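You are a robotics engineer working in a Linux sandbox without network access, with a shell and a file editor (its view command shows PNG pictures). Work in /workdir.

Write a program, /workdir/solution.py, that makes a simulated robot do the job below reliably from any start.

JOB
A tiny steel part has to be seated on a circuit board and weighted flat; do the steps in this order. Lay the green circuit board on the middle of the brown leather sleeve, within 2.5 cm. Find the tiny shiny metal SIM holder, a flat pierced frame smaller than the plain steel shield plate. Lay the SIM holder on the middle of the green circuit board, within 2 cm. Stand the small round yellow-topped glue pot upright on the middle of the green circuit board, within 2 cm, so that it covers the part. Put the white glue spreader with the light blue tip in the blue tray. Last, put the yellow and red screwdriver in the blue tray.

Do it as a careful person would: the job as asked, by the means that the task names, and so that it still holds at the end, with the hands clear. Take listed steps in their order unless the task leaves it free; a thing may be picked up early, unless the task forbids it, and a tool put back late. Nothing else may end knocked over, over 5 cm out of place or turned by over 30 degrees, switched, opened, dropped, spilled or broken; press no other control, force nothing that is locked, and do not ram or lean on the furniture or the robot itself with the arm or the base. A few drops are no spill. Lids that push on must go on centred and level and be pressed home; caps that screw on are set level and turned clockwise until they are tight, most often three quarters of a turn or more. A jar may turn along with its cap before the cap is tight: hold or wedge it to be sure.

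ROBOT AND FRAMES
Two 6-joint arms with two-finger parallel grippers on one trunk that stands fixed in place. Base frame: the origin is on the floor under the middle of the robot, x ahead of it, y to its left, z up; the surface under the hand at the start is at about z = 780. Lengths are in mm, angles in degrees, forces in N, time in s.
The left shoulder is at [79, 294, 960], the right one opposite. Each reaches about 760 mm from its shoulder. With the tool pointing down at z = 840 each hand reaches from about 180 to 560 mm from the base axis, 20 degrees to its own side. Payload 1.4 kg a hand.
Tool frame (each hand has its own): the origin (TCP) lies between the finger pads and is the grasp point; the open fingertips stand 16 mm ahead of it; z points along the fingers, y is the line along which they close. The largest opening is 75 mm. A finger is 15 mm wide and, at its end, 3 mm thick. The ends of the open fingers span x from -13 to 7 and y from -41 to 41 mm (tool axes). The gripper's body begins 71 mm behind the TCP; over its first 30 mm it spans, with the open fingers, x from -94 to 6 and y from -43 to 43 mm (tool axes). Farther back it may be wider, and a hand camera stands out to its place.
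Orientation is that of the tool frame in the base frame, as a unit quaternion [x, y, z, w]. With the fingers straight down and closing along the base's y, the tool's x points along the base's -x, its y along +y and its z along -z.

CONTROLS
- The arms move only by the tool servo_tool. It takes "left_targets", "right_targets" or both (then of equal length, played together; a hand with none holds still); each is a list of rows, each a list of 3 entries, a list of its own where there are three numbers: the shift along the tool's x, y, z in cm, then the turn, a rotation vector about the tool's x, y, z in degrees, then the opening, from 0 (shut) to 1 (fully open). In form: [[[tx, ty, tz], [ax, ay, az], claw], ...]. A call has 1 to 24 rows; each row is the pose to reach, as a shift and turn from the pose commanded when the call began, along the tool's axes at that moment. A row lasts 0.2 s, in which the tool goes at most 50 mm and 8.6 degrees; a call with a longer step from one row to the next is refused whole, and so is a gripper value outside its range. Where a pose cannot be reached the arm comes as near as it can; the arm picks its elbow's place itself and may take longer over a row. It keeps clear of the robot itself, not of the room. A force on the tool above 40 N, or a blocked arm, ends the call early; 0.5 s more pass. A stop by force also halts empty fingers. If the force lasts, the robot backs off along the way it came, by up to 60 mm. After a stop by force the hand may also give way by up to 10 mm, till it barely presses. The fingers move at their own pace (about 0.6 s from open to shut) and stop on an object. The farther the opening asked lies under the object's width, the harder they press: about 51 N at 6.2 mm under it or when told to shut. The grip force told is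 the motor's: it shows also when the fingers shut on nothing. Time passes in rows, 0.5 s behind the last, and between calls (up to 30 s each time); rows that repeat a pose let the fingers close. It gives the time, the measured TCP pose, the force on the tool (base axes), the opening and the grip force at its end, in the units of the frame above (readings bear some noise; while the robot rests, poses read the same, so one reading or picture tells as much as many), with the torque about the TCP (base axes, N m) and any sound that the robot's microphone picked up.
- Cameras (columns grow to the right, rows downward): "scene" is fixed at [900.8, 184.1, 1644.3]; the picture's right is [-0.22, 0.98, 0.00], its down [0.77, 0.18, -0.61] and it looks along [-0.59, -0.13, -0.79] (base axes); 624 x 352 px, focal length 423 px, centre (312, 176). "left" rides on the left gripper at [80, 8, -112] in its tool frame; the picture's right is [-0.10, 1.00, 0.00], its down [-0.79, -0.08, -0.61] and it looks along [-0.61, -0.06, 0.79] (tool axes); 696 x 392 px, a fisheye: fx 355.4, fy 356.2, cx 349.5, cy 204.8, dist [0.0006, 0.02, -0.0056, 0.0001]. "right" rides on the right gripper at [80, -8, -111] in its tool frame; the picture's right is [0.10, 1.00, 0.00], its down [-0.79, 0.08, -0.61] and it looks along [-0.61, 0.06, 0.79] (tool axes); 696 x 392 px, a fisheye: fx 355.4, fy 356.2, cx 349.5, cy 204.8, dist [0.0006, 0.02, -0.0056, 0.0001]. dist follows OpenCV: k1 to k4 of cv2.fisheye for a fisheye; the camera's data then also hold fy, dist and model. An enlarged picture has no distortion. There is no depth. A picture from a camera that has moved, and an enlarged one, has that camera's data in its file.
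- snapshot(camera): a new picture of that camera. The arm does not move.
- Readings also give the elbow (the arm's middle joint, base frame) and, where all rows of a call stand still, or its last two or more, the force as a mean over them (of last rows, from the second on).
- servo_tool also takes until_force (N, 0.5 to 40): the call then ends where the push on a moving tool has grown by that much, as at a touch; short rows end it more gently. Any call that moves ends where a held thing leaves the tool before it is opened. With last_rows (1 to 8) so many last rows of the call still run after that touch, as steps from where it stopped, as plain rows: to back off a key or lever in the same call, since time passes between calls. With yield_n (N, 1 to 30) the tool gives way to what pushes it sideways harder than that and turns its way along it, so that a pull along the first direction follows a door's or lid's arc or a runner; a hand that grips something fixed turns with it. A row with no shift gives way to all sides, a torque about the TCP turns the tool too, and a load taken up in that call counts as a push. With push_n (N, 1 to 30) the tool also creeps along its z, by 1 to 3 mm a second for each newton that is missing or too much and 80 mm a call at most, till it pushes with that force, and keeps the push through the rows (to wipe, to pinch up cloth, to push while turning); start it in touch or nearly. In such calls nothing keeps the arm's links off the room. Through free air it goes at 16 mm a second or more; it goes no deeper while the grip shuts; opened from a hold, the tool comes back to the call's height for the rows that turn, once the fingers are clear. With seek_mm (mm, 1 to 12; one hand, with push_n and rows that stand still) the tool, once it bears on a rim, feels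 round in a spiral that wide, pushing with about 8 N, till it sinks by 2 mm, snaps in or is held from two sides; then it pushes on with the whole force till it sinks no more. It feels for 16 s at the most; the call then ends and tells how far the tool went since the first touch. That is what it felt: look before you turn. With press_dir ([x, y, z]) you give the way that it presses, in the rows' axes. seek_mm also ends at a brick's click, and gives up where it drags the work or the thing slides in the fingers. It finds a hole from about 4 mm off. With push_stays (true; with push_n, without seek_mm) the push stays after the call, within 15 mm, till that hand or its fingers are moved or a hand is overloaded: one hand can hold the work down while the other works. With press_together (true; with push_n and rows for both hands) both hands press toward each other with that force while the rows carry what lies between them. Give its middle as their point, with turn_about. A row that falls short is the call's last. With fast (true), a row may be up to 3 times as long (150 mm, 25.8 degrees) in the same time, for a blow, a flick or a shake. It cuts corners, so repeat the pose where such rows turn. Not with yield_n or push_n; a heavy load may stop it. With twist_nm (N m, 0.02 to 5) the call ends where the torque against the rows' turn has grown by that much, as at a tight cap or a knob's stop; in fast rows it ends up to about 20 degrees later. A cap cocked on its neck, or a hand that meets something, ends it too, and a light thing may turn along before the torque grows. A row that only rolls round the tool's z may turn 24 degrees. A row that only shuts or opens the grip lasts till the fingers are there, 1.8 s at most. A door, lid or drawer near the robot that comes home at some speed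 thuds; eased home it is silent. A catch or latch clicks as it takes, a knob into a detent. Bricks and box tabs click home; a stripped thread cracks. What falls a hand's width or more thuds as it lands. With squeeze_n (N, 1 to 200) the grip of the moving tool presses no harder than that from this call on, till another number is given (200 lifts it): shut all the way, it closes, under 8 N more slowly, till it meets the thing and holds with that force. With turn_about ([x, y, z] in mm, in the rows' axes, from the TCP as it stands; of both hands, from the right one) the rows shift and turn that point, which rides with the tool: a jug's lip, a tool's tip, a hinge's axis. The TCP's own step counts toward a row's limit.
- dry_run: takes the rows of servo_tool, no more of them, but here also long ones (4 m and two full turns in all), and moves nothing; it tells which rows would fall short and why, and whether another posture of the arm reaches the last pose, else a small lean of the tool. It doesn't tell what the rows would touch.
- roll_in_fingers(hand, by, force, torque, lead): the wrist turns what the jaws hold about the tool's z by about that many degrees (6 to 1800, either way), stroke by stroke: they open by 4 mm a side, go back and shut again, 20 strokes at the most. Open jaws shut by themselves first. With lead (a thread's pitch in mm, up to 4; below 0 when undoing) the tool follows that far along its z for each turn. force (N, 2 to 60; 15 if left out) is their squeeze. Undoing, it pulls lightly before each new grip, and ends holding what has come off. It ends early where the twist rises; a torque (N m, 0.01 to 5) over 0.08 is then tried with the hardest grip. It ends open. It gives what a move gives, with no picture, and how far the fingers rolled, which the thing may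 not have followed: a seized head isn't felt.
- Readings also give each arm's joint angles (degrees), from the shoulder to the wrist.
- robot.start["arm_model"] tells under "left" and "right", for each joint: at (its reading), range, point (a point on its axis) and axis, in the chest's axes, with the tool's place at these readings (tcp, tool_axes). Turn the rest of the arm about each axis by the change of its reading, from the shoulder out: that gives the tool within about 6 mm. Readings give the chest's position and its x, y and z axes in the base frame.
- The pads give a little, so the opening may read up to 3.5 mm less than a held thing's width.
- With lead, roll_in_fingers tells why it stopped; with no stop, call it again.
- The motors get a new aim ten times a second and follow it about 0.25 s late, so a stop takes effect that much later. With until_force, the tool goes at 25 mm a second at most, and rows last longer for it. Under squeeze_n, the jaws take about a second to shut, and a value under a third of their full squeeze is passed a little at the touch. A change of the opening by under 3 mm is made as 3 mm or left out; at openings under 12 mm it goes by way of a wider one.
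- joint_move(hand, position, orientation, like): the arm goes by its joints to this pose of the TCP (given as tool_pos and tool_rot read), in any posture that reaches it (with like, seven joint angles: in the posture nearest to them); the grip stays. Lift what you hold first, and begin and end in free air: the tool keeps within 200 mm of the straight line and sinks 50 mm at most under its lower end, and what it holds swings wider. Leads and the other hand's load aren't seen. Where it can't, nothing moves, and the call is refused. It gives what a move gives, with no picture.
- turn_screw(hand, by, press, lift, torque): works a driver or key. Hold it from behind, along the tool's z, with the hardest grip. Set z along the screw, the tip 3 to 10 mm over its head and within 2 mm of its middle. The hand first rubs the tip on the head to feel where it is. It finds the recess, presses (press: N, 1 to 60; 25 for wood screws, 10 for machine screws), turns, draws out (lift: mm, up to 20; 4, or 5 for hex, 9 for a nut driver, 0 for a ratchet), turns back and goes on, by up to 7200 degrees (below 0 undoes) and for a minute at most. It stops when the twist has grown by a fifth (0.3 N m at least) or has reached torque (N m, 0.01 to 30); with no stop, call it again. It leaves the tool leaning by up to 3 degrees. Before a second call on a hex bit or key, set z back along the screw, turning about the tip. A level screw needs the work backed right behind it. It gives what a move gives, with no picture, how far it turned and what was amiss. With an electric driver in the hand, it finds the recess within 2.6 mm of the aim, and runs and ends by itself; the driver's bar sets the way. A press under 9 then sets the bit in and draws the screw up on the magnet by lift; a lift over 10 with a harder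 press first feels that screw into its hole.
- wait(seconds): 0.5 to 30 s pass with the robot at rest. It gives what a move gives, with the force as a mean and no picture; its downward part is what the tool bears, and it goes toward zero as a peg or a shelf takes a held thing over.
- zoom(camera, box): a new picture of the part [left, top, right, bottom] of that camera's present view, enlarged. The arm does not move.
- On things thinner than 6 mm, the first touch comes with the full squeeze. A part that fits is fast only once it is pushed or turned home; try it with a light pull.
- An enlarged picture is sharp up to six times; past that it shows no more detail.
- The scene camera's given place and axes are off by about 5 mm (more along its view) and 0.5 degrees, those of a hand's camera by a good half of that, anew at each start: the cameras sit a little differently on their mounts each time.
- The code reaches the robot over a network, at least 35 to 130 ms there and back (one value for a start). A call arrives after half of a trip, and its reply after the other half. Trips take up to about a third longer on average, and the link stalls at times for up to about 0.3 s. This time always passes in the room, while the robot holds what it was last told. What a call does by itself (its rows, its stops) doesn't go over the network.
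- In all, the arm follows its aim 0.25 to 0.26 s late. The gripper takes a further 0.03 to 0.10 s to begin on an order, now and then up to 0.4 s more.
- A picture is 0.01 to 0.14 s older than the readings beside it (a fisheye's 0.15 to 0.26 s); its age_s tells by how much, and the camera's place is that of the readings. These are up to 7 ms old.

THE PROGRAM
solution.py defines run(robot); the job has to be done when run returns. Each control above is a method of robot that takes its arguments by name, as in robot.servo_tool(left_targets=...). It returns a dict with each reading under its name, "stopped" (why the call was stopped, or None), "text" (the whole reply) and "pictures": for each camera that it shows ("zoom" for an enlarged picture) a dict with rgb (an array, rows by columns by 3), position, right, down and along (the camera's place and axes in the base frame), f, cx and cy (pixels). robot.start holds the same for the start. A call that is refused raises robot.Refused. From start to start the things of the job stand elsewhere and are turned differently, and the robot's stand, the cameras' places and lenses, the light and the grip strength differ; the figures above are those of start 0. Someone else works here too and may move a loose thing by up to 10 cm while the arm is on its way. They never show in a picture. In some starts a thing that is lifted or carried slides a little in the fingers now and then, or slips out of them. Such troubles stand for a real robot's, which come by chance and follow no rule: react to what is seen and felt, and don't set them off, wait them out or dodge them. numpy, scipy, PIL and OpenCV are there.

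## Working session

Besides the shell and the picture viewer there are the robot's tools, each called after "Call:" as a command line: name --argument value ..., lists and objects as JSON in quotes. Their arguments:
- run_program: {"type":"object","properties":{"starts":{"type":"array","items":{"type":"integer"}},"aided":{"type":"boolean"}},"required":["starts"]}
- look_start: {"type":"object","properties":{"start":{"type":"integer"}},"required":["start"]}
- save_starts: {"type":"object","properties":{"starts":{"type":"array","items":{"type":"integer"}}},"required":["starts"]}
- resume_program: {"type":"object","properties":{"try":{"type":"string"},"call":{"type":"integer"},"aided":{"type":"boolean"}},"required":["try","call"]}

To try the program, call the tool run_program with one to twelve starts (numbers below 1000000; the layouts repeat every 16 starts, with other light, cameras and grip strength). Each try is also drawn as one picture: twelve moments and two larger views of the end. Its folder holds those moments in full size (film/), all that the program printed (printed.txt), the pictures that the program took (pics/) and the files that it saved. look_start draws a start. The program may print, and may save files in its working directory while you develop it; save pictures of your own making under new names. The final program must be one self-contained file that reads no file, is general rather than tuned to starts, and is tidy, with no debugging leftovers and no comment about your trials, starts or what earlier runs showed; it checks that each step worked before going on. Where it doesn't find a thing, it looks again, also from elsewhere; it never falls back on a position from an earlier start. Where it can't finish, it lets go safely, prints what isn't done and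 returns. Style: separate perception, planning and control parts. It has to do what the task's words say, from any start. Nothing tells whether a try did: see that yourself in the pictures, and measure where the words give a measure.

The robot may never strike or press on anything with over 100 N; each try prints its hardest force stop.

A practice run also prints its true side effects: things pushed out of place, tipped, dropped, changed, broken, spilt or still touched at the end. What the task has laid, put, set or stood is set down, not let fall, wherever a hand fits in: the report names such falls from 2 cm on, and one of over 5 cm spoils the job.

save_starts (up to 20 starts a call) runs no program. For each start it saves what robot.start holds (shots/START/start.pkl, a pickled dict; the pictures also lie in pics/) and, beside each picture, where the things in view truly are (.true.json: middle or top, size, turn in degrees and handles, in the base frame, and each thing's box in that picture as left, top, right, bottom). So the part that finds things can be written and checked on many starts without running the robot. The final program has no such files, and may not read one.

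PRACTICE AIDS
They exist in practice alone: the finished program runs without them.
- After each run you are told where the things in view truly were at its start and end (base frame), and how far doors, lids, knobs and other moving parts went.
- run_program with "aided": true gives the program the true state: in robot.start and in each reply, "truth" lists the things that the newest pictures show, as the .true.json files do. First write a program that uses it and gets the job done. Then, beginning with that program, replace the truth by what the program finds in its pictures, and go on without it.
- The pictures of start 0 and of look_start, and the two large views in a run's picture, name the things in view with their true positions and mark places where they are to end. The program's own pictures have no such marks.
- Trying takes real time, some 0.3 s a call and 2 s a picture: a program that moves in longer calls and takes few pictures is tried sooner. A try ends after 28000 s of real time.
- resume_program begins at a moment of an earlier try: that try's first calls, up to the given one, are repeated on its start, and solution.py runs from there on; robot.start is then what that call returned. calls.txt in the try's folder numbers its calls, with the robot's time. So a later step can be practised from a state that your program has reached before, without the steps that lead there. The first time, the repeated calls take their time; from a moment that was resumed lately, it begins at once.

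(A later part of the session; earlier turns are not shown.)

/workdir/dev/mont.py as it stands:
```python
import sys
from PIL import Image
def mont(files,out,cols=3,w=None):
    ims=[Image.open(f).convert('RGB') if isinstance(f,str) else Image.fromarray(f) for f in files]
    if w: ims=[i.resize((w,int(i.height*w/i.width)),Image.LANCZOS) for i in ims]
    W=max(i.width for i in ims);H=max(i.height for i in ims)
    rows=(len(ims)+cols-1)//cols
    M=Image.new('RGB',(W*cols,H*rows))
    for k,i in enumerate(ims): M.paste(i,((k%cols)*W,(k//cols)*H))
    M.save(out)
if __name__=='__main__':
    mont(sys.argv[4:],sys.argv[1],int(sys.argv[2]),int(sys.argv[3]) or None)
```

View /workdir/out/a.png

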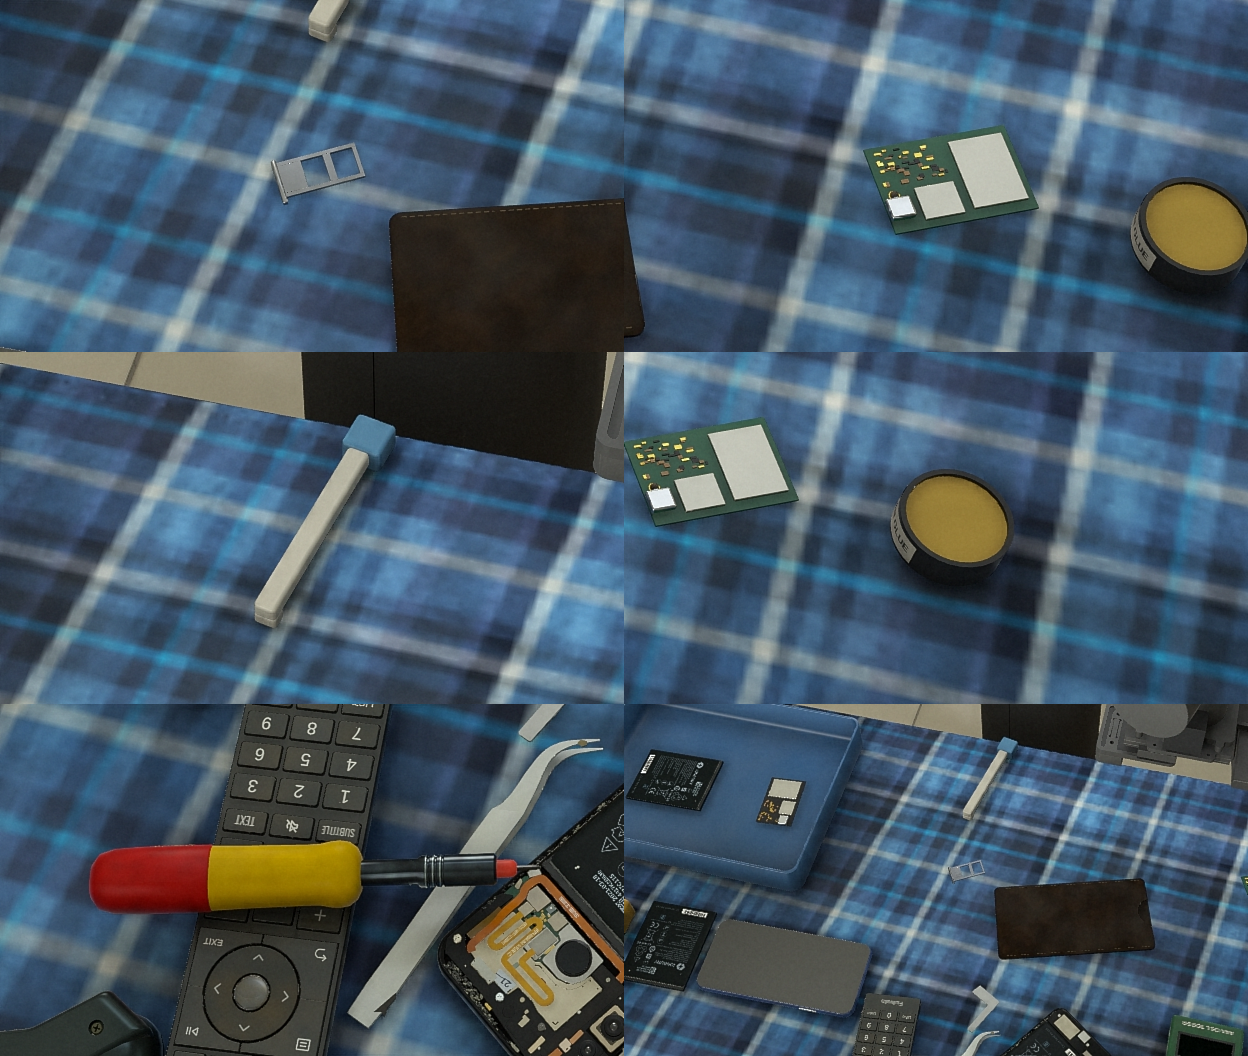

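View /workdir/out/b.png

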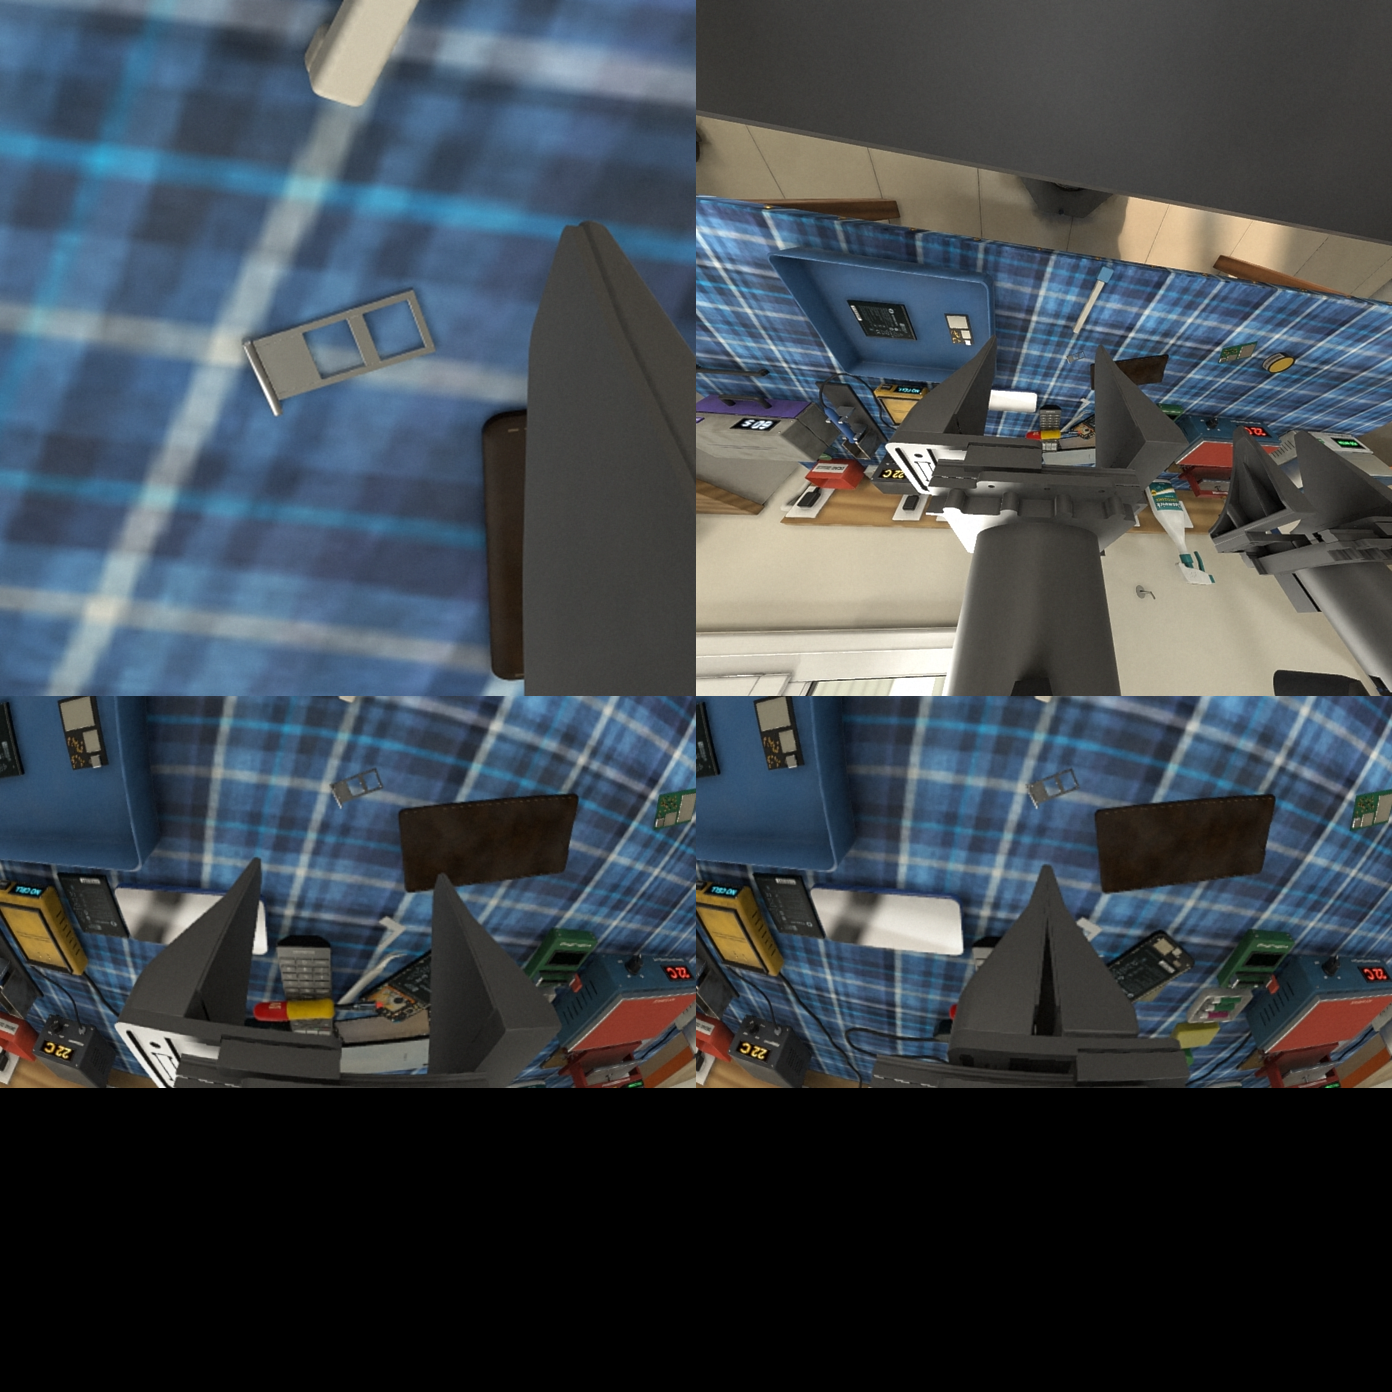

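```bash
cd /workdir; cat > dev/kin.py <<'E'
import numpy as np, pickle
from scipy.spatial.transform import Rotation as Rot
def rv(v): return Rot.from_rotvec(v).as_matrix()
class Model:
    def __init__(s,start,hand):
        m=start['arm_model'][hand]; k=[0,1,3,4,5,6]
        C=np.array(start['chest axes']).T; o=np.array(start['chest position'])
        s.at=np.radians(np.array(m['at'])[k]); s.rng=np.radians(np.array(m['range'])[k])
        s.pt=np.array(m['point'])[k]@C.T+o; s.ax=np.array(m['axis'])[k]@C.T
        s.ax/=np.linalg.norm(s.ax,axis=1)[:,None]
        s.tcp=C@np.array(m['tcp'])+o; s.R=C@np.array(m['tool_axes']).T
    def fk(s,q):
        R=np.eye(3);t=np.zeros(3);P=[];A=[]
        for i in range(6):
            P.append(R@s.pt[i]+t);A.append(R@s.ax[i])
            Ri=rv(s.ax[i]*(q[i]-s.at[i]))
            t=t+R@(s.pt[i]-Ri@s.pt[i]);R=R@Ri
        return R@s.tcp+t,R@s.R,np.array(P),np.array(A)
    def ik(s,p,R,q0,margin=0):
        q=q0.copy();lo=s.rng[:,0]+margin;hi=s.rng[:,1]-margin
        for it in range(80):
            pp,RR,P,A=s.fk(q)
            e=np.r_[p-pp,200*Rot.from_matrix(R@RR.T).as_rotvec()]
            if np.linalg.norm(e)<0.05:break
            J=np.vstack([np.cross(A,pp-P).T,200*A.T])
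            dq=np.linalg.solve(J.T@J+30*np.eye(6),J.T@e)
            q=np.clip(q+dq*min(1,0.4/np.abs(dq).max()),lo,hi)
        return q,np.linalg.norm(e)
DOWN=np.diag([-1.,1,-1])
if __name__=='__main__':
    np.set_printoptions(precision=1,suppress=True)
    st=pickle.load(open('shots/0/start.pkl','rb'))
    for h in ['left','right']:
        M=Model(st,h)
        for q in [[0,0,90,0,90,0],[0,90,2,0,90,0],[0,90,10,0,90,0],[0,90,2,88,90,0]]:
            p,R,P,A=M.fk(np.radians(q));print(h,q,p,'\n',P,'\n',R)
        break
    M=Model(st,'left')
    for z in [796,830,880,930,980]:
      out=[]
      for tilt in [0,5,10,20,30,40,50,60,70]:
        R=rv(np.array([0,-1,0])*np.radians(tilt))@DOWN
        q=M.at.copy();best=0
        for r in range(400,800,4):
            q,e=M.ik(np.array([60+r,300,z]),R,q)
            if e<0.5:best=r;qb=q
            elif best:break
        out.append((tilt,best,np.degrees(qb[1:4]).round().tolist()))
      print(z,out)
E
python3 dev/kin.py
```

```text
left [0, 0, 90, 0, 90, 0] [ 565.4  299.7 1240.1] 
 [[  60.1  299.8  919.2]
 [  80.   299.8  960.1]
 [  80.1  299.8 1224.1]
 [ 325.1  299.7 1284.1]
 [ 399.1  299.7 1323.6]
 [ 434.4  299.7 1284. ]] 
 [[-0.  0.  1.]
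 [-0.  1. -0.]
 [-1. -0. -0.]]
left [0, 90, 2, 0, 90, 0] [829.6 299.6 959. ] 
 [[  60.1  299.8  919.2]
 [  80.   299.8  960.1]
 [ 344.   299.7  960. ]
 [ 591.   299.6 1011.4]
 [ 666.3  299.6 1048.3]
 [ 700.2  299.6 1007.5]] 
 [[-0.  0.  1.]
 [-0.  1. -0.]
 [-1. -0. -0.]]
left [0, 90, 10, 0, 90, 0] [824.7 299.6 891.4] 
 [[  60.1  299.8  919.2]
 [  80.   299.8  960.1]
 [ 344.   299.7  960. ]
 [ 595.7  299.6  976.5]
 [ 675.5  299.6 1002.6]
 [ 703.4  299.6  957.5]] 
 [[-0.2  0.   1. ]
 [ 0.   1.  -0. ]
 [-1.  -0.  -0.2]]
left [0, 90, 2, 88, 90, 0] [546.9 299.7 771.1] 
 [[  60.1  299.8  919.2]
 [  80.   299.8  960.1]
 [ 344.   299.7  960. ]
 [ 591.   299.6 1011.4]
 [ 630.5  299.6  937.4]
 [ 590.9  299.7  902.1]] 
 [[-1.  0. -0.]
 [ 0.  1. -0.]
 [ 0. -0. -1.]]
796 [(0, 484, [76.0, 25.0, 79.0]), (5, 508, [81.0, 14.0, 80.0]), (10, 528, [79.0, 19.0, 73.0]), (20, 572, [81.0, 14.0, 65.0]), (30, 612, [78.0, 24.0, 48.0]), (40, 652, [79.0, 26.0, 36.0]), (50, 692, [87.0, 14.0, 29.0]), (60, 720, [85.0, 25.0, 10.0]), (70, 744, [90.0, 22.0, -3.0])]
830 [(0, 480, [75.0, 18.0, 86.0]), (5, 500, [74.0, 20.0, 81.0]), (10, 520, [72.0, 23.0, 74.0]), (20, 564, [74.0, 21.0, 65.0]), (30, 608, [76.0, 19.0, 55.0]), (40, 648, [75.0, 25.0, 40.0]), (50, 688, [80.0, 20.0, 29.0]), (60, 720, [82.0, 23.0, 15.0]), (70, 744, [85.0, 26.0, -1.0])]
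880 [(0, 460, [63.0, 32.0, 85.0]), (5, 484, [66.0, 26.0, 84.0]), (10, 508, [71.0, 14.0, 85.0]), (20, 552, [72.0, 14.0, 74.0]), (30, 596, [72.0, 16.0, 62.0]), (40, 640, [75.0, 14.0, 51.0]), (50, 680, [75.0, 20.0, 35.0]), (60, 716, [79.0, 19.0, 22.0]), (70, 744, [81.0, 22.0, 7.0])]
930 [(0, 432, [52.0, 41.0, 87.0]), (5, 460, [56.0, 32.0, 87.0]), (10, 484, [58.0, 28.0, 84.0]), (20, 532, [64.0, 17.0, 79.0]), (30, 576, [62.0, 24.0, 64.0]), (40, 624, [69.0, 14.0, 57.0]), (50, 668, [72.0, 14.0, 44.0]), (60, 704, [70.0, 24.0, 25.0]), (70, 736, [74.0, 25.0, 11.0])]
980 [(0, 0, [74.0, 25.0, 11.0]), (5, 420, [43.0, 44.0, 88.0]), (10, 452, [48.0, 35.0, 87.0]), (20, 504, [54.0, 24.0, 81.0]), (30, 552, [57.0, 23.0, 71.0]), (40, 600, [59.0, 23.0, 58.0]), (50, 648, [64.0, 18.0, 48.0]), (60, 688, [64.0, 25.0, 31.0]), (70, 724, [68.0, 25.0, 17.0])]
```

```bash
cd /workdir; df -h . | tail -1
cat > dev/rec.py <<'E'
import pickle, json, os, numpy as np
class Rec:
    """wraps robot, logs replies (without rgb) to log.pkl"""
    def __init__(s,robot):
        s._r=robot; s.start=robot.start; s.Refused=robot.Refused; s.log=[('start',{},s._strip(robot.start))]
    def _strip(s,r):
        d=dict(r); d['pictures']={c:{k:v for k,v in p.items() if k!='rgb'} for c,p in r.get('pictures',{}).items()}
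        return d
    def __getattr__(s,n):
        f=getattr(s._r,n)
        def g(**k):
            try: r=f(**k)
            except Exception as e:
                s.log.append((n,k,{'refused':str(e),'pictures':{}})); raise
            s.log.append((n,k,s._strip(r))); return r
        return g
    def save(s): pickle.dump(s.log,open('log.pkl','wb'))
def load(run):
    return pickle.load(open(f'{run}/log.pkl','rb'))
def pic(run,log,i):
    from PIL import Image
    c,p=list(log[i][2]['pictures'].items())[0]
    p=dict(p); p['rgb']=np.array(Image.open(f'{run}/pics/{i:03d}_{c}.png').convert('RGB')); return p
E
cat > solution.py <<'E'
import sys; sys.path.insert(0,'/workdir/dev')
import numpy as np
from rec import Rec
from kin import *
def proj(p,X):
    d=np.array(X,float)-p['position']
    return np.stack([p['cx']+p['f']*(d@p['right'])/(d@p['along']),p['cy']+p['f']*(d@p['down'])/(d@p['along'])],-1)
def run(robot):
    robot=Rec(robot)
    try: go(robot)
    finally: robot.save()
def go(robot):
    s=robot.start
    for h,sg in (('left',1),('right',-1)):
        R=rv([0,0,sg*0.5])@DOWN
        r=robot.joint_move(hand=h,position=[220,sg*420,980],orientation=Rot.from_matrix(R).as_quat().tolist())
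        print(h,r[h+'_tool_pos'],r[h+'_joint angles'])
    p=robot.snapshot(camera='scene')['pictures']['scene']
    g=np.array([[x,y,780] for x in range(220,830,10) for y in range(-480,580,10)])
    u=proj(p,g)
    n=0
    for j in range(6):
        for i in range(6):
            b=[104*i,352*j/6,104*(i+1),352*(j+1)/6]
            if ((u[:,0]>b[0])&(u[:,0]<b[2])&(u[:,1]>b[1])&(u[:,1]<b[3])).sum()>3:
                z=robot.zoom(camera='scene',box=b)['pictures']['zoom'];n+=1
    print(n,'tiles',z['f']/p['f'],z['cx'],z['cy'],b)
    T={t['name']:t for t in s['truth'] if 'centre' in t}
    for h,sg,names in (('left',1,['green circuit board','screen glue pot','brown leather phone sleeve','sim holder']),('right',-1,['glue spreader','parts tray'])):
        for nm in names:
            c=np.array(T[nm]['centre']);d=c[:2]-[60,sg*300];az=np.arctan2(d[1],d[0]);rr=np.hypot(*d)
            tilt=np.radians(max(0,(rr-440)/4.4))
            R=rv([0,0,az])@rv([0,-tilt,0])@DOWN
            try: r=robot.joint_move(hand=h,position=[c[0],c[1],890 if nm in('parts tray',) else 865],orientation=Rot.from_matrix(R).as_quat().tolist())
            except robot.Refused as e: print(nm,e); continue
            r=robot.wait(seconds=0.5)
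            robot.snapshot(camera=h)
            robot.zoom(camera=h,box=[200,0,500,300])
        R=rv([0,0,sg*0.5])@DOWN
        r=robot.joint_move(hand=h,position=[220,sg*420,980],orientation=Rot.from_matrix(R).as_quat().tolist())
        robot.zoom(camera=h,box=[230,100,470,260])
E
```

```text
/dev/vda        252G  1.4G   80G   2% /
```

Call:
run_program --starts '[4]' --aided true

```text
start 4: the program ran to its end; ended at 24 s after 50 calls; force stops 0; side effects: none; picture: runs/003_start4/film.png
truly, at the start (base frame, mm): green circuit board middle [495.0, 324.0, 781.0], turned -123.0 degrees; brown leather phone sleeve middle [458.0, 184.0, 782.0], turned 31.0 degrees; sim holder middle [462.0, 80.0, 781.0], turned -100.0 degrees; screen glue pot middle [315.0, 190.0, 786.0], turned -131.0 degrees; glue spreader middle [341.0, -41.0, 786.0], turned 170.0 degrees; parts tray top [420.0, -220.0, 783.0], turned 0.0 degrees; yellow and red screwdriver middle [688.0, 57.0, 808.0], turned -75.0 degrees; black circuit board middle [420.0, -150.0, 785.0], turned 5.0 degrees; parts tray middle [420.0, -220.0, 800.0], turned 0.0 degrees; spare phone battery middle [420.0, -270.0, 786.0], turned 2.0 degrees; mobile phone middle [597.0, -76.0, 784.0], turned 2.0 degrees; spare phone battery middle [600.0, -194.0, 782.0], turned -88.0 degrees; charger start key middle [573.0, -313.0, 797.0], slid to -0.0 (shut 0.0, open 2.0); heating plate dial middle [586.0, 423.0, 811.0], turned to 0.0 degrees (shut 0.0, open 270.0); white corner bracket middle [595.0, 114.0, 781.0], turned -90.0 degrees; battery charger middle [635.0, -285.0, 799.0], turned -90.0 degrees
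truly, at the end (base frame, mm): green circuit board middle [495.0, 324.0, 781.0], turned -123.0 degrees; brown leather phone sleeve middle [458.0, 184.0, 782.0], turned 31.0 degrees; sim holder middle [462.0, 80.0, 781.0], turned -100.0 degrees; screen glue pot middle [315.0, 190.0, 786.0], turned -131.0 degrees; glue spreader middle [341.0, -41.0, 786.0], turned 170.0 degrees; parts tray top [420.0, -220.0, 783.0], turned 0.0 degrees; yellow and red screwdriver middle [688.0, 57.0, 808.0], turned -75.0 degrees; spare phone battery middle [420.0, -270.0, 786.0], turned 2.0 degrees; parts tray middle [420.0, -220.0, 800.0], turned 0.0 degrees; black circuit board middle [420.0, -150.0, 785.0], turned 5.0 degrees; heating plate dial middle [586.0, 423.0, 811.0], turned to 0.0 degrees (shut 0.0, open 270.0); charger start key middle [573.0, -313.0, 797.0], slid to -0.0 (shut 0.0, open 2.0); cell tester middle [605.0, 315.0, 794.0], turned -90.0 degrees; cell tester slider middle [623.0, 344.0, 807.0], slid to -0.0 (shut 0.0, open 4.0)
truly, parts that move: charger start key slides from 0 (shut) to 2 (open) mm: -0 at the start, -0 to -0 on the way, -0 at the end; heating plate dial turns from 0 (shut) to 270 (open) degrees: 0 at the start, 0 to 0 on the way, 0 at the end; cell tester slider slides from 0 (shut) to 4 (open) mm: -0 at the start, -0 to -0 on the way, -0 at the end; remote list key slides from 0 (shut) to 1 (open) mm: -0 at the start, -0 to -0 on the way, -0 at the end; remote number zero key slides from 0 (shut) to 1 (open) mm: -0 at the start, -0 to -0 on the way, -0 at the end; remote number seven key slides from 0 (shut) to 1 (open) mm: -0 at the start, -0 to -0 on the way, -0 at the end; tweezers upper leg turns from 0 (shut) to 3 (open) degrees: -0 at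 the start, -0 to -0 on the way, -0 at the end; remote number eight key slides from 0 (shut) to 1 (open) mm: -0 at the start, -0 to -0 on the way, -0 at the end
left [221.4, 421.8, 980.2] [-35.4, -5.8, 0.0, 110.0, 75.7, 90.1, -6.9]
right [222.0, -422.4, 979.8] [-35.2, -5.7, 0.0, 110.1, 75.5, 90.5, -6.6]
19 tiles 5.996864548494984 -623.5 -703.4 [520, 293.3333333333333, 624, 352.0]
```

```bash
cd /workdir; cat > dev/p0.py <<'E'
import numpy as np, cv2
class View:
    def __init__(s,p):
        s.rgb=p['rgb']; s.pos=np.array(p['position'],float)
        M=np.array([p['right'],p['down'],p['along']],float).T
        u,_,vt=np.linalg.svd(M); s.R=u@vt
        s.f=np.array([p['f'],p.get('fy',p['f'])]); s.c=np.array([p['cx'],p['cy']])-0.5; s.k=p.get('dist')
    def project(s,X):
        d=(np.asarray(X,float)-s.pos)@s.R
        if s.k is None:
            z=np.where(d[...,2]>1,d[...,2],np.nan); return d[...,:2]/z[...,None]*s.f+s.c
        r=np.hypot(d[...,0],d[...,1])+1e-9; t=np.arctan2(r,d[...,2]); t2=t*t;k=s.k
        td=t*(1+t2*(k[0]+t2*(k[1]+t2*(k[2]+t2*k[3]))))
        return d[...,:2]*(td/r)[...,None]*s.f+s.c
def ortho(views,x0,x1,y0,y1,res,z):
    X,Y=np.meshgrid(np.arange(x0,x1,res),np.arange(y0,y1,res),indexing='ij')
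    P=np.dstack([X,Y,np.full_like(X,z)])
    out=np.zeros(X.shape+(3,),np.uint8)
    for v in views:
        u=np.nan_to_num(v.project(P),nan=-9).astype(np.float32);h,w=v.rgb.shape[:2]
        m=(u[...,0]>-0.6)&(u[...,0]<w-0.4)&(u[...,1]>-0.6)&(u[...,1]<h-0.4)
        out[m]=cv2.remap(v.rgb,u,None,cv2.INTER_LINEAR,borderMode=cv2.BORDER_REPLICATE)[m]
    return out
E
cat > dev/t1.py <<'E'
import sys;sys.path.insert(0,'dev')
from p0 import *; import rec; from mont import mont
from PIL import Image
run='runs/003_start4';log=rec.load(run)
vs=[View(rec.pic(run,log,i)) for i,l in enumerate(log) if l[0]=='zoom' and l[1]['camera']=='scene']
o=ortho(vs,220,830,-480,580,0.6,780.)
Image.fromarray(o).save('out/a.png')
mont([rec.pic(run,log,i)['rgb'] for i,l in enumerate(log) if l[0]=='snapshot'],'out/b.png',3,560)
E
python3 dev/t1.py
```

```text
Traceback (most recent call last):
  File "/workdir/dev/t1.py", line 8, in <module>
    mont([rec.pic(run,log,i)['rgb'] for i,l in enumerate(log) if l[0]=='snapshot'],'out/b.png',3,560)
          ~~~~~~~^^^^^^^^^^^
  File "/workdir/dev/rec.py", line 23, in pic
    p=dict(p); p['rgb']=np.array(Image.open(f'{run}/pics/{i:03d}_{c}.png').convert('RGB')); return p
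                                 ~~~~~~~~~~^^^^^^^^^^^^^^^^^^^^^^^^^^^^^^^
FileNotFoundError: [Errno 2] No such file or directory: 'runs/003_start4/pics/029_left.png'
```

View /workdir/out/a.png

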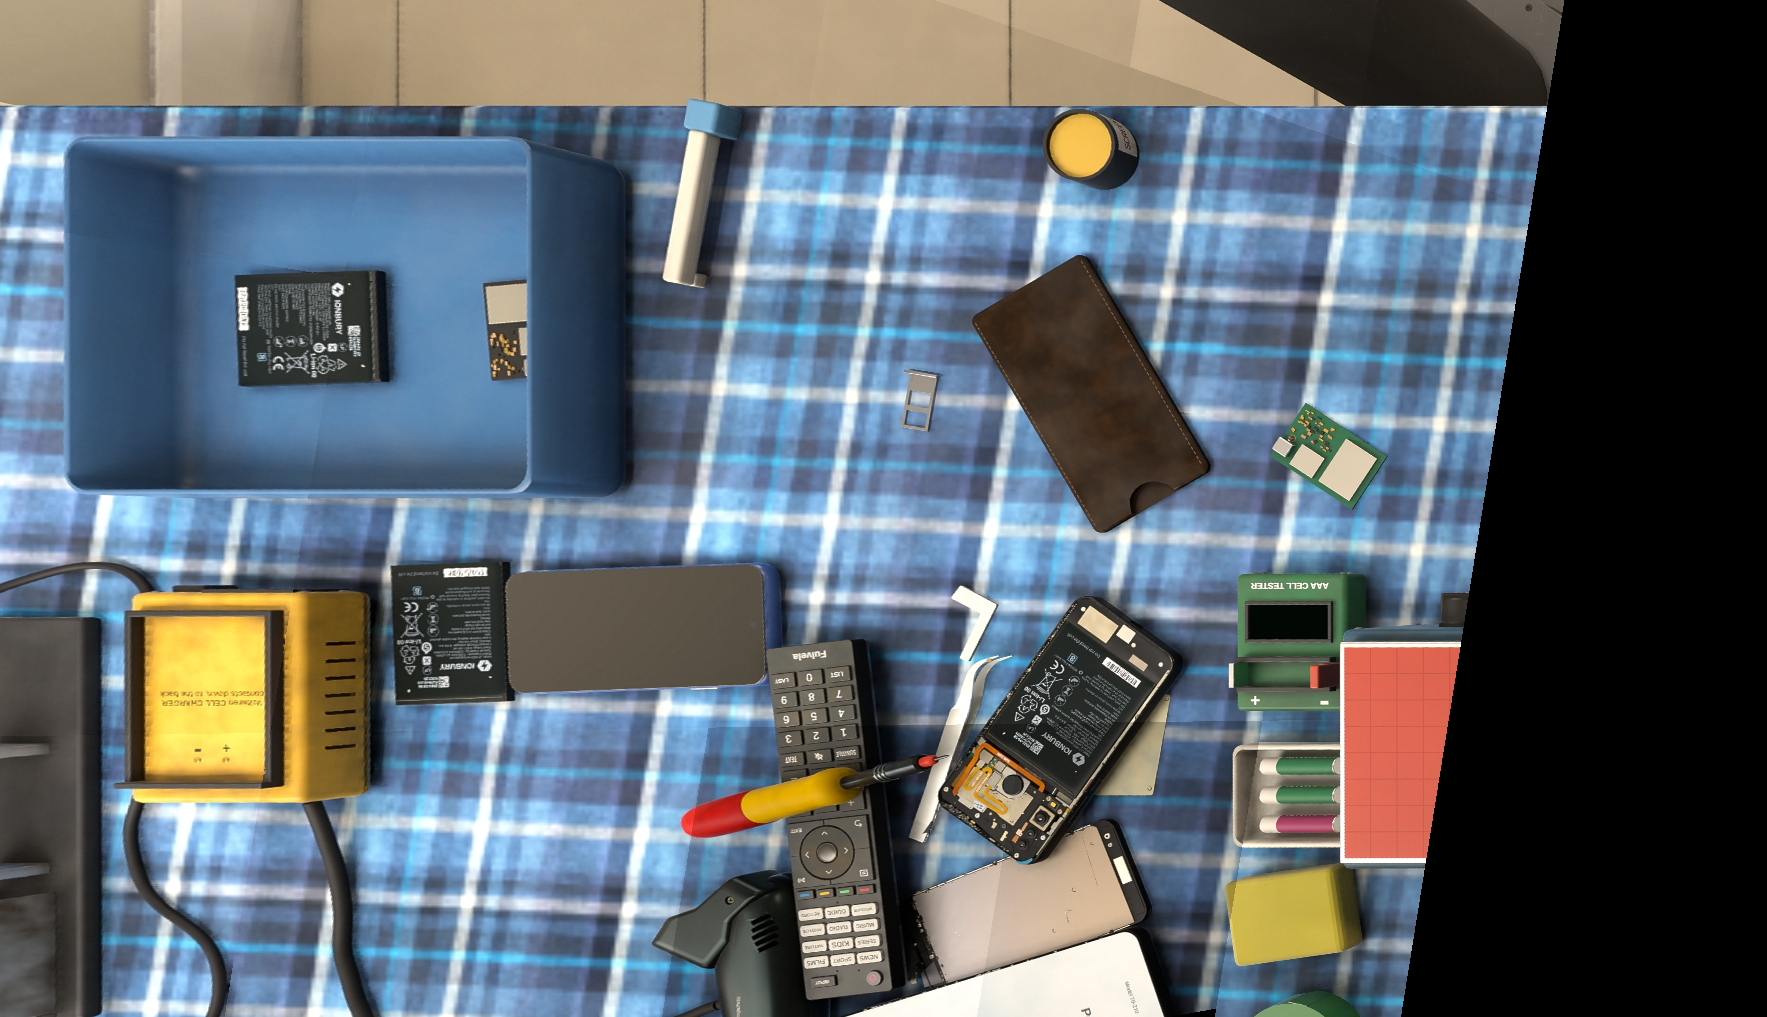

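View /workdir/out/b.png

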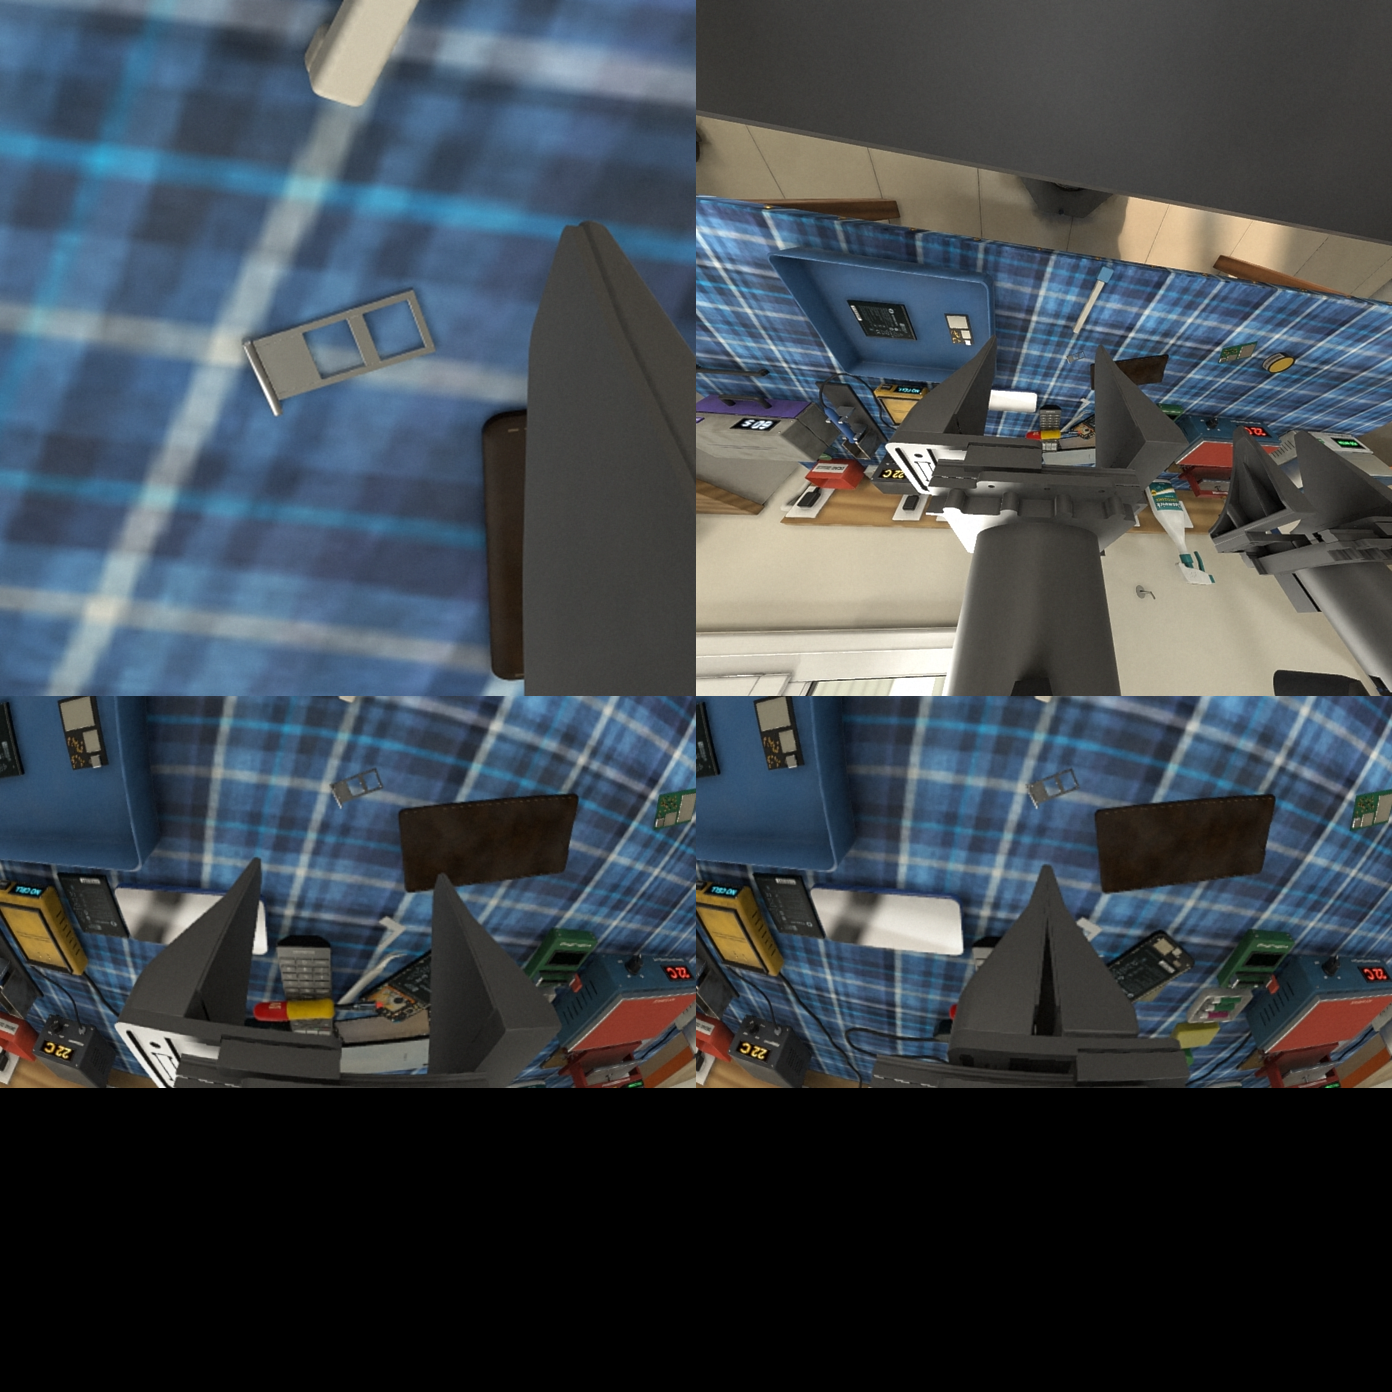

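```bash
cd /workdir; ls runs/003_start4/pics | grep png | tr '\n' ' '; sed -n 20,50p runs/003_start4/calls.txt | tr '\n' ';'
cat > dev/rec.py <<'E'
import pickle, json, os, numpy as np, cv2
class Rec:
    """wraps robot, logs replies (pictures png-coded) to log.pkl"""
    def __init__(s,robot):
        s._r=robot; s.start=robot.start; s.Refused=robot.Refused; s.log=[('start',{},s._strip(robot.start))]
    def _strip(s,r):
        d=dict(r); d['pictures']={c:{k:(v if k!='rgb' else cv2.imencode('.png',v,[cv2.IMWRITE_PNG_COMPRESSION,1])[1]) for k,v in p.items()} for c,p in r.get('pictures',{}).items()}
        return d
    def __getattr__(s,n):
        f=getattr(s._r,n)
        def g(**k):
            try: r=f(**k)
            except Exception as e:
                s.log.append((n,k,{'refused':str(e),'pictures':{}})); raise
            s.log.append((n,k,s._strip(r))); return r
        return g
    def save(s): pickle.dump(s.log,open('log.pkl','wb'))
def load(run):
    return pickle.load(open(f'{run}/log.pkl','rb'))
def pic(log,i,cam=None):
    P=log[i][2]['pictures']; p=dict(P[cam] if cam else list(P.values())[0])
    p['rgb']=cv2.imdecode(p['rgb'],cv2.IMREAD_COLOR); return p
E
```

```text
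000_left.png 000_right.png 000_scene.png 003_scene.png 004_zoom.png 005_zoom.png 006_zoom.png 007_zoom.png 008_zoom.png 009_zoom.png 010_zoom.png 011_zoom.png 012_zoom.png 013_zoom.png 014_zoom.png 015_zoom.png 016_zoom.png 017_zoom.png 018_zoom.png 019_zoom.png 020_zoom.png 021_zoom.png 022_zoom.png 025_left.png 026_zoom.png 030_left.png 031_zoom.png 035_left.png 036_zoom.png 039_left.png 040_zoom.png 042_zoom.png 046_right.png 047_zoom.png 050_right.png 051_zoom.png 054_zoom.png 20 4.8 s zoom;21 4.9 s zoom;22 5.0 s zoom;23 6.5 s joint_move;24 7.6 s wait;25 7.7 s snapshot;26 7.8 s zoom;27 9.3 s joint_move;28 10.4 s wait;29 10.5 s snapshot;30 10.6 s zoom;31 12.0 s joint_move;32 13.1 s wait;33 13.2 s snapshot;34 13.3 s zoom;35 14.4 s joint_move;36 15.5 s wait;37 15.6 s snapshot;38 15.7 s zoom;39 17.3 s joint_move;40 17.4 s zoom;41 19.1 s joint_move;42 20.2 s wait;43 20.3 s snapshot;44 20.4 s zoom;45 21.6 s joint_move;46 22.7 s wait;47 22.8 s snapshot;48 22.9 s zoom;49 24.3 s joint_move;50 24.4 s zoom;
```

Call:
run_program --starts '[4,7,10]' --aided true

```text
start 4: the program ran to its end; ended at 25 s after 50 calls; force stops 0; side effects: none; picture: runs/004_start4/film.png
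truly, at the start (base frame, mm): green circuit board middle [495.0, 324.0, 781.0], turned -123.0 degrees; brown leather phone sleeve middle [458.0, 184.0, 782.0], turned 31.0 degrees; sim holder middle [462.0, 80.0, 781.0], turned -100.0 degrees; screen glue pot middle [315.0, 190.0, 786.0], turned -131.0 degrees; glue spreader middle [341.0, -41.0, 786.0], turned 170.0 degrees; parts tray top [420.0, -220.0, 783.0], turned 0.0 degrees; yellow and red screwdriver middle [688.0, 57.0, 808.0], turned -75.0 degrees; black circuit board middle [420.0, -150.0, 785.0], turned 5.0 degrees; parts tray middle [420.0, -220.0, 800.0], turned 0.0 degrees; spare phone battery middle [420.0, -270.0, 786.0], turned 2.0 degrees; mobile phone middle [597.0, -76.0, 784.0], turned 2.0 degrees; spare phone battery middle [600.0, -194.0, 782.0], turned -88.0 degrees; charger start key middle [573.0, -313.0, 797.0], slid to -0.0 (shut 0.0, open 2.0); heating plate dial middle [586.0, 423.0, 811.0], turned to 0.0 degrees (shut 0.0, open 270.0); white corner bracket middle [595.0, 114.0, 781.0], turned -90.0 degrees; battery charger middle [635.0, -285.0, 799.0], turned -90.0 degrees
truly, at the end (base frame, mm): green circuit board middle [495.0, 324.0, 781.0], turned -123.0 degrees; brown leather phone sleeve middle [458.0, 184.0, 782.0], turned 31.0 degrees; sim holder middle [462.0, 80.0, 781.0], turned -100.0 degrees; screen glue pot middle [315.0, 190.0, 786.0], turned -131.0 degrees; glue spreader middle [341.0, -41.0, 786.0], turned 170.0 degrees; parts tray top [420.0, -220.0, 783.0], turned 0.0 degrees; yellow and red screwdriver middle [688.0, 57.0, 808.0], turned -75.0 degrees; spare phone battery middle [420.0, -270.0, 786.0], turned 2.0 degrees; parts tray middle [420.0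, -220.0, 800.0], turned 0.0 degrees; black circuit board middle [420.0, -150.0, 785.0], turned 5.0 degrees; heating plate dial middle [586.0, 423.0, 811.0], turned to 0.0 degrees (shut 0.0, open 270.0); charger start key middle [573.0, -313.0, 797.0], slid to -0.0 (shut 0.0, open 2.0); cell tester middle [605.0, 315.0, 794.0], turned -90.0 degrees; cell tester slider middle [623.0, 344.0, 807.0], slid to -0.0 (shut 0.0, open 4.0)
truly, parts that move: charger start key slides from 0 (shut) to 2 (open) mm: -0 at the start, -0 to -0 on the way, -0 at the end; heating plate dial turns from 0 (shut) to 270 (open) degrees: 0 at the start, 0 to 0 on the way, 0 at the end; cell tester slider slides from 0 (shut) to 4 (open) mm: -0 at the start, -0 to -0 on the way, -0 at the end; remote list key slides from 0 (shut) to 1 (open) mm: -0 at the start, -0 to -0 on the way, -0 at the end; remote number zero key slides from 0 (shut) to 1 (open) mm: -0 at the start, -0 to -0 on the way, -0 at the end; remote number seven key slides from 0 (shut) to 1 (open) mm: -0 at the start, -0 to -0 on the way, -0 at the end; tweezers upper leg turns from 0 (shut) to 3 (open) degrees: -0 at the start, -0 to -0 on the way, -0 at the end; remote number eight key slides from 0 (shut) to 1 (open) mm: -0 at the start, -0 to -0 on the way, -0 at the end
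left [221.2, 421.7, 980.7] [-35.5, -5.9, 0.0, 110.0, 75.8, 90.1, -7.0]
right [222.4, -422.7, 979.4] [-35.2, -5.5, 0.0, 109.9, 75.5, 90.6, -6.5]
19 tiles 5.996864548494984 -623.5 -703.4 [520, 293.3333333333333, 624, 352.0]

start 7: the program ran to its end; ended at 25 s after 51 calls; force stops 0; side effects: none; picture: runs/004_start7/film.png
truly, at the start (base frame, mm): green circuit board middle [484.0, 428.0, 781.0], turned 52.0 degrees; brown leather phone sleeve middle [351.0, 297.0, 782.0], turned 98.0 degrees; sim holder middle [435.0, 9.0, 781.0], turned -161.0 degrees; screen glue pot middle [348.0, 429.0, 786.0], turned -27.0 degrees; glue spreader middle [349.0, 109.0, 786.0], turned -69.0 degrees; parts tray top [420.0, -220.0, 783.0], turned 0.0 degrees; yellow and red screwdriver middle [688.0, 57.0, 808.0], turned -75.0 degrees; black circuit board middle [420.0, -150.0, 785.0], turned 5.0 degrees; parts tray middle [420.0, -220.0, 800.0], turned 0.0 degrees; spare phone battery middle [420.0, -270.0, 786.0], turned 2.0 degrees; mobile phone middle [597.0, -76.0, 784.0], turned 2.0 degrees; white corner bracket middle [595.0, 113.0, 781.0], turned -90.0 degrees; spare phone battery middle [600.0, -194.0, 782.0], turned -88.0 degrees; heating plate dial middle [586.0, 423.0, 811.0], turned to 0.0 degrees (shut 0.0, open 270.0); charger start key middle [573.0, -313.0, 797.0], slid to -0.0 (shut 0.0, open 2.0)
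truly, at the end (base frame, mm): green circuit board middle [484.0, 428.0, 781.0], turned 52.0 degrees; brown leather phone sleeve middle [351.0, 297.0, 782.0], turned 98.0 degrees; sim holder middle [435.0, 9.0, 781.0], turned -161.0 degrees; screen glue pot middle [348.0, 429.0, 786.0], turned -27.0 degrees; glue spreader middle [349.0, 109.0, 786.0], turned -69.0 degrees; parts tray top [420.0, -220.0, 783.0], turned 0.0 degrees; yellow and red screwdriver middle [688.0, 57.0, 808.0], turned -75.0 degrees; spare phone battery middle [420.0, -270.0, 786.0], turned 2.0 degrees; parts tray middle [420.0, -220.0, 800.0], turned 0.0 degrees; black circuit board middle [420.0, -150.0, 785.0], turned 5.0 degrees; cell tester middle [605.0, 315.0, 794.0], turned -90.0 degrees; cell tester slider middle [623.0, 343.0, 807.0], slid to -0.0 (shut 0.0, open 4.0)
truly, parts that move: heating plate dial turns from 0 (shut) to 270 (open) degrees: 0 at the start, 0 to 0 on the way, 0 at the end; charger start key slides from 0 (shut) to 2 (open) mm: -0 at the start, -0 to -0 on the way, -0 at the end; cell tester slider slides from 0 (shut) to 4 (open) mm: -0 at the start, -0 to -0 on the way, -0 at the end; remote channel down key slides from 0 (shut) to 1 (open) mm: -0 at the start, -0 to -0 on the way, -0 at the end; tweezers upper leg turns from 0 (shut) to 3 (open) degrees: -0 at the start, -0 to -0 on the way, -0 at the end; remote list key slides from 0 (shut) to 1 (open) mm: -0 at the start, -0 to -0 on the way, -0 at the end; remote number seven key slides from 0 (shut) to 1 (open) mm: -0 at the start, -0 to -0 on the way, -0 at the end; remote number four key slides from 0 (shut) to 1 (open) mm: -0 at the start, -0 to -0 on the way, -0 at the end
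left [221.9, 422.6, 979.7] [-35.6, -5.6, 0.0, 110.0, 75.6, 90.0, -7.2]
right [221.6, -422.4, 979.6] [-35.3, -5.8, 0.0, 110.2, 75.4, 90.4, -6.7]
20 tiles 5.995949367088608 -623.5 -703.4 [520, 293.3333333333333, 624, 352.0]

start 10: the program ran to its end; ended at 25 s after 49 calls; force stops 0; side effects: none; picture: runs/004_start10/film.png
truly, at the start (base frame, mm): green circuit board middle [459.0, 314.0, 781.0], turned -34.0 degrees; brown leather phone sleeve middle [389.0, 86.0, 782.0], turned -173.0 degrees; sim holder middle [365.0, -84.0, 781.0], turned 123.0 degrees; screen glue pot middle [358.0, 213.0, 786.0], turned 166.0 degrees; glue spreader middle [403.0, -35.0, 786.0], turned -4.0 degrees; parts tray top [370.0, -320.0, 783.0], turned 0.0 degrees; yellow and red screwdriver middle [638.0, -43.0, 808.0], turned -75.0 degrees; black circuit board middle [370.0, -250.0, 785.0], turned 5.0 degrees; parts tray middle [370.0, -320.0, 800.0], turned 0.0 degrees; heating plate dial middle [536.0, 323.0, 811.0], turned to 0.0 degrees (shut 0.0, open 270.0); spare phone battery middle [370.0, -370.0, 786.0], turned 2.0 degrees; mobile phone middle [547.0, -176.0, 784.0], turned 2.0 degrees; white corner bracket middle [545.0, 14.0, 781.0], turned -90.0 degrees; ultrasonic bath start key middle [570.0, 652.0, 815.0], slid to -0.0 (shut 0.0, open 2.0); heating plate middle [610.0, 385.0, 815.0], turned -90.0 degrees; spare phone battery middle [550.0, -294.0, 782.0], turned -88.0 degrees
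truly, at the end (base frame, mm): green circuit board middle [459.0, 314.0, 781.0], turned -34.0 degrees; brown leather phone sleeve middle [389.0, 86.0, 782.0], turned -173.0 degrees; sim holder middle [365.0, -84.0, 781.0], turned 123.0 degrees; screen glue pot middle [358.0, 213.0, 786.0], turned 166.0 degrees; glue spreader middle [403.0, -35.0, 786.0], turned -4.0 degrees; parts tray top [370.0, -320.0, 783.0], turned 0.0 degrees; yellow and red screwdriver middle [638.0, -43.0, 808.0], turned -75.0 degrees; spare phone battery middle [370.0, -370.0, 786.0], turned 2.0 degrees; parts tray middle [370.0, -320.0, 800.0], turned 0.0 degrees; black circuit board middle [370.0, -250.0, 785.0], turned 5.0 degrees; charger start key middle [523.0, -413.0, 797.0], slid to -0.0 (shut 0.0, open 2.0); spare phone battery middle [550.0, -294.0, 782.0], turned -88.0 degrees; battery charger middle [585.0, -385.0, 799.0], turned -90.0 degrees; heating plate middle [610.0, 385.0, 815.0], turned -90.0 degrees; cell tester middle [555.0, 215.0, 794.0], turned -90.0 degrees; mobile phone middle [547.0, -176.0, 784.0], turned 2.0 degrees
truly, parts that move: heating plate dial turns from 0 (shut) to 270 (open) degrees: 0 at the start, 0 to 0 on the way, 0 at the end; ultrasonic bath start key slides from 0 (shut) to 2 (open) mm: -0 at the start, -0 to -0 on the way, -0 at the end; charger start key slides from 0 (shut) to 2 (open) mm: -0 at the start, -0 to -0 on the way, -0 at the end; cell tester slider slides from 0 (shut) to 4 (open) mm: -0 at the start, -0 to -0 on the way, -0 at the end; tweezers upper leg turns from 0 (shut) to 3 (open) degrees: -0 at the start, -0 to -0 on the way, -0 at the end; remote list key slides from 0 (shut) to 1 (open) mm: -0 at the start, -0 to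 -0 on the way, -0 at the end; remote number seven key slides from 0 (shut) to 1 (open) mm: -0 at the start, -0 to -0 on the way, -0 at the end; remote number zero key slides from 0 (shut) to 1 (open) mm: -0 at the start, -0 to -0 on the way, -0 at the end
left [221.4, 420.6, 980.7] [-35.1, -5.7, 0.0, 109.9, 76.0, 90.2, -6.8]
right [221.7, -421.5, 980.3] [-35.3, -5.7, 0.0, 109.9, 75.8, 90.2, -6.8]
18 tiles 5.996206594689233 -623.5 -703.4 [520, 293.3333333333333, 624, 352.0]
```

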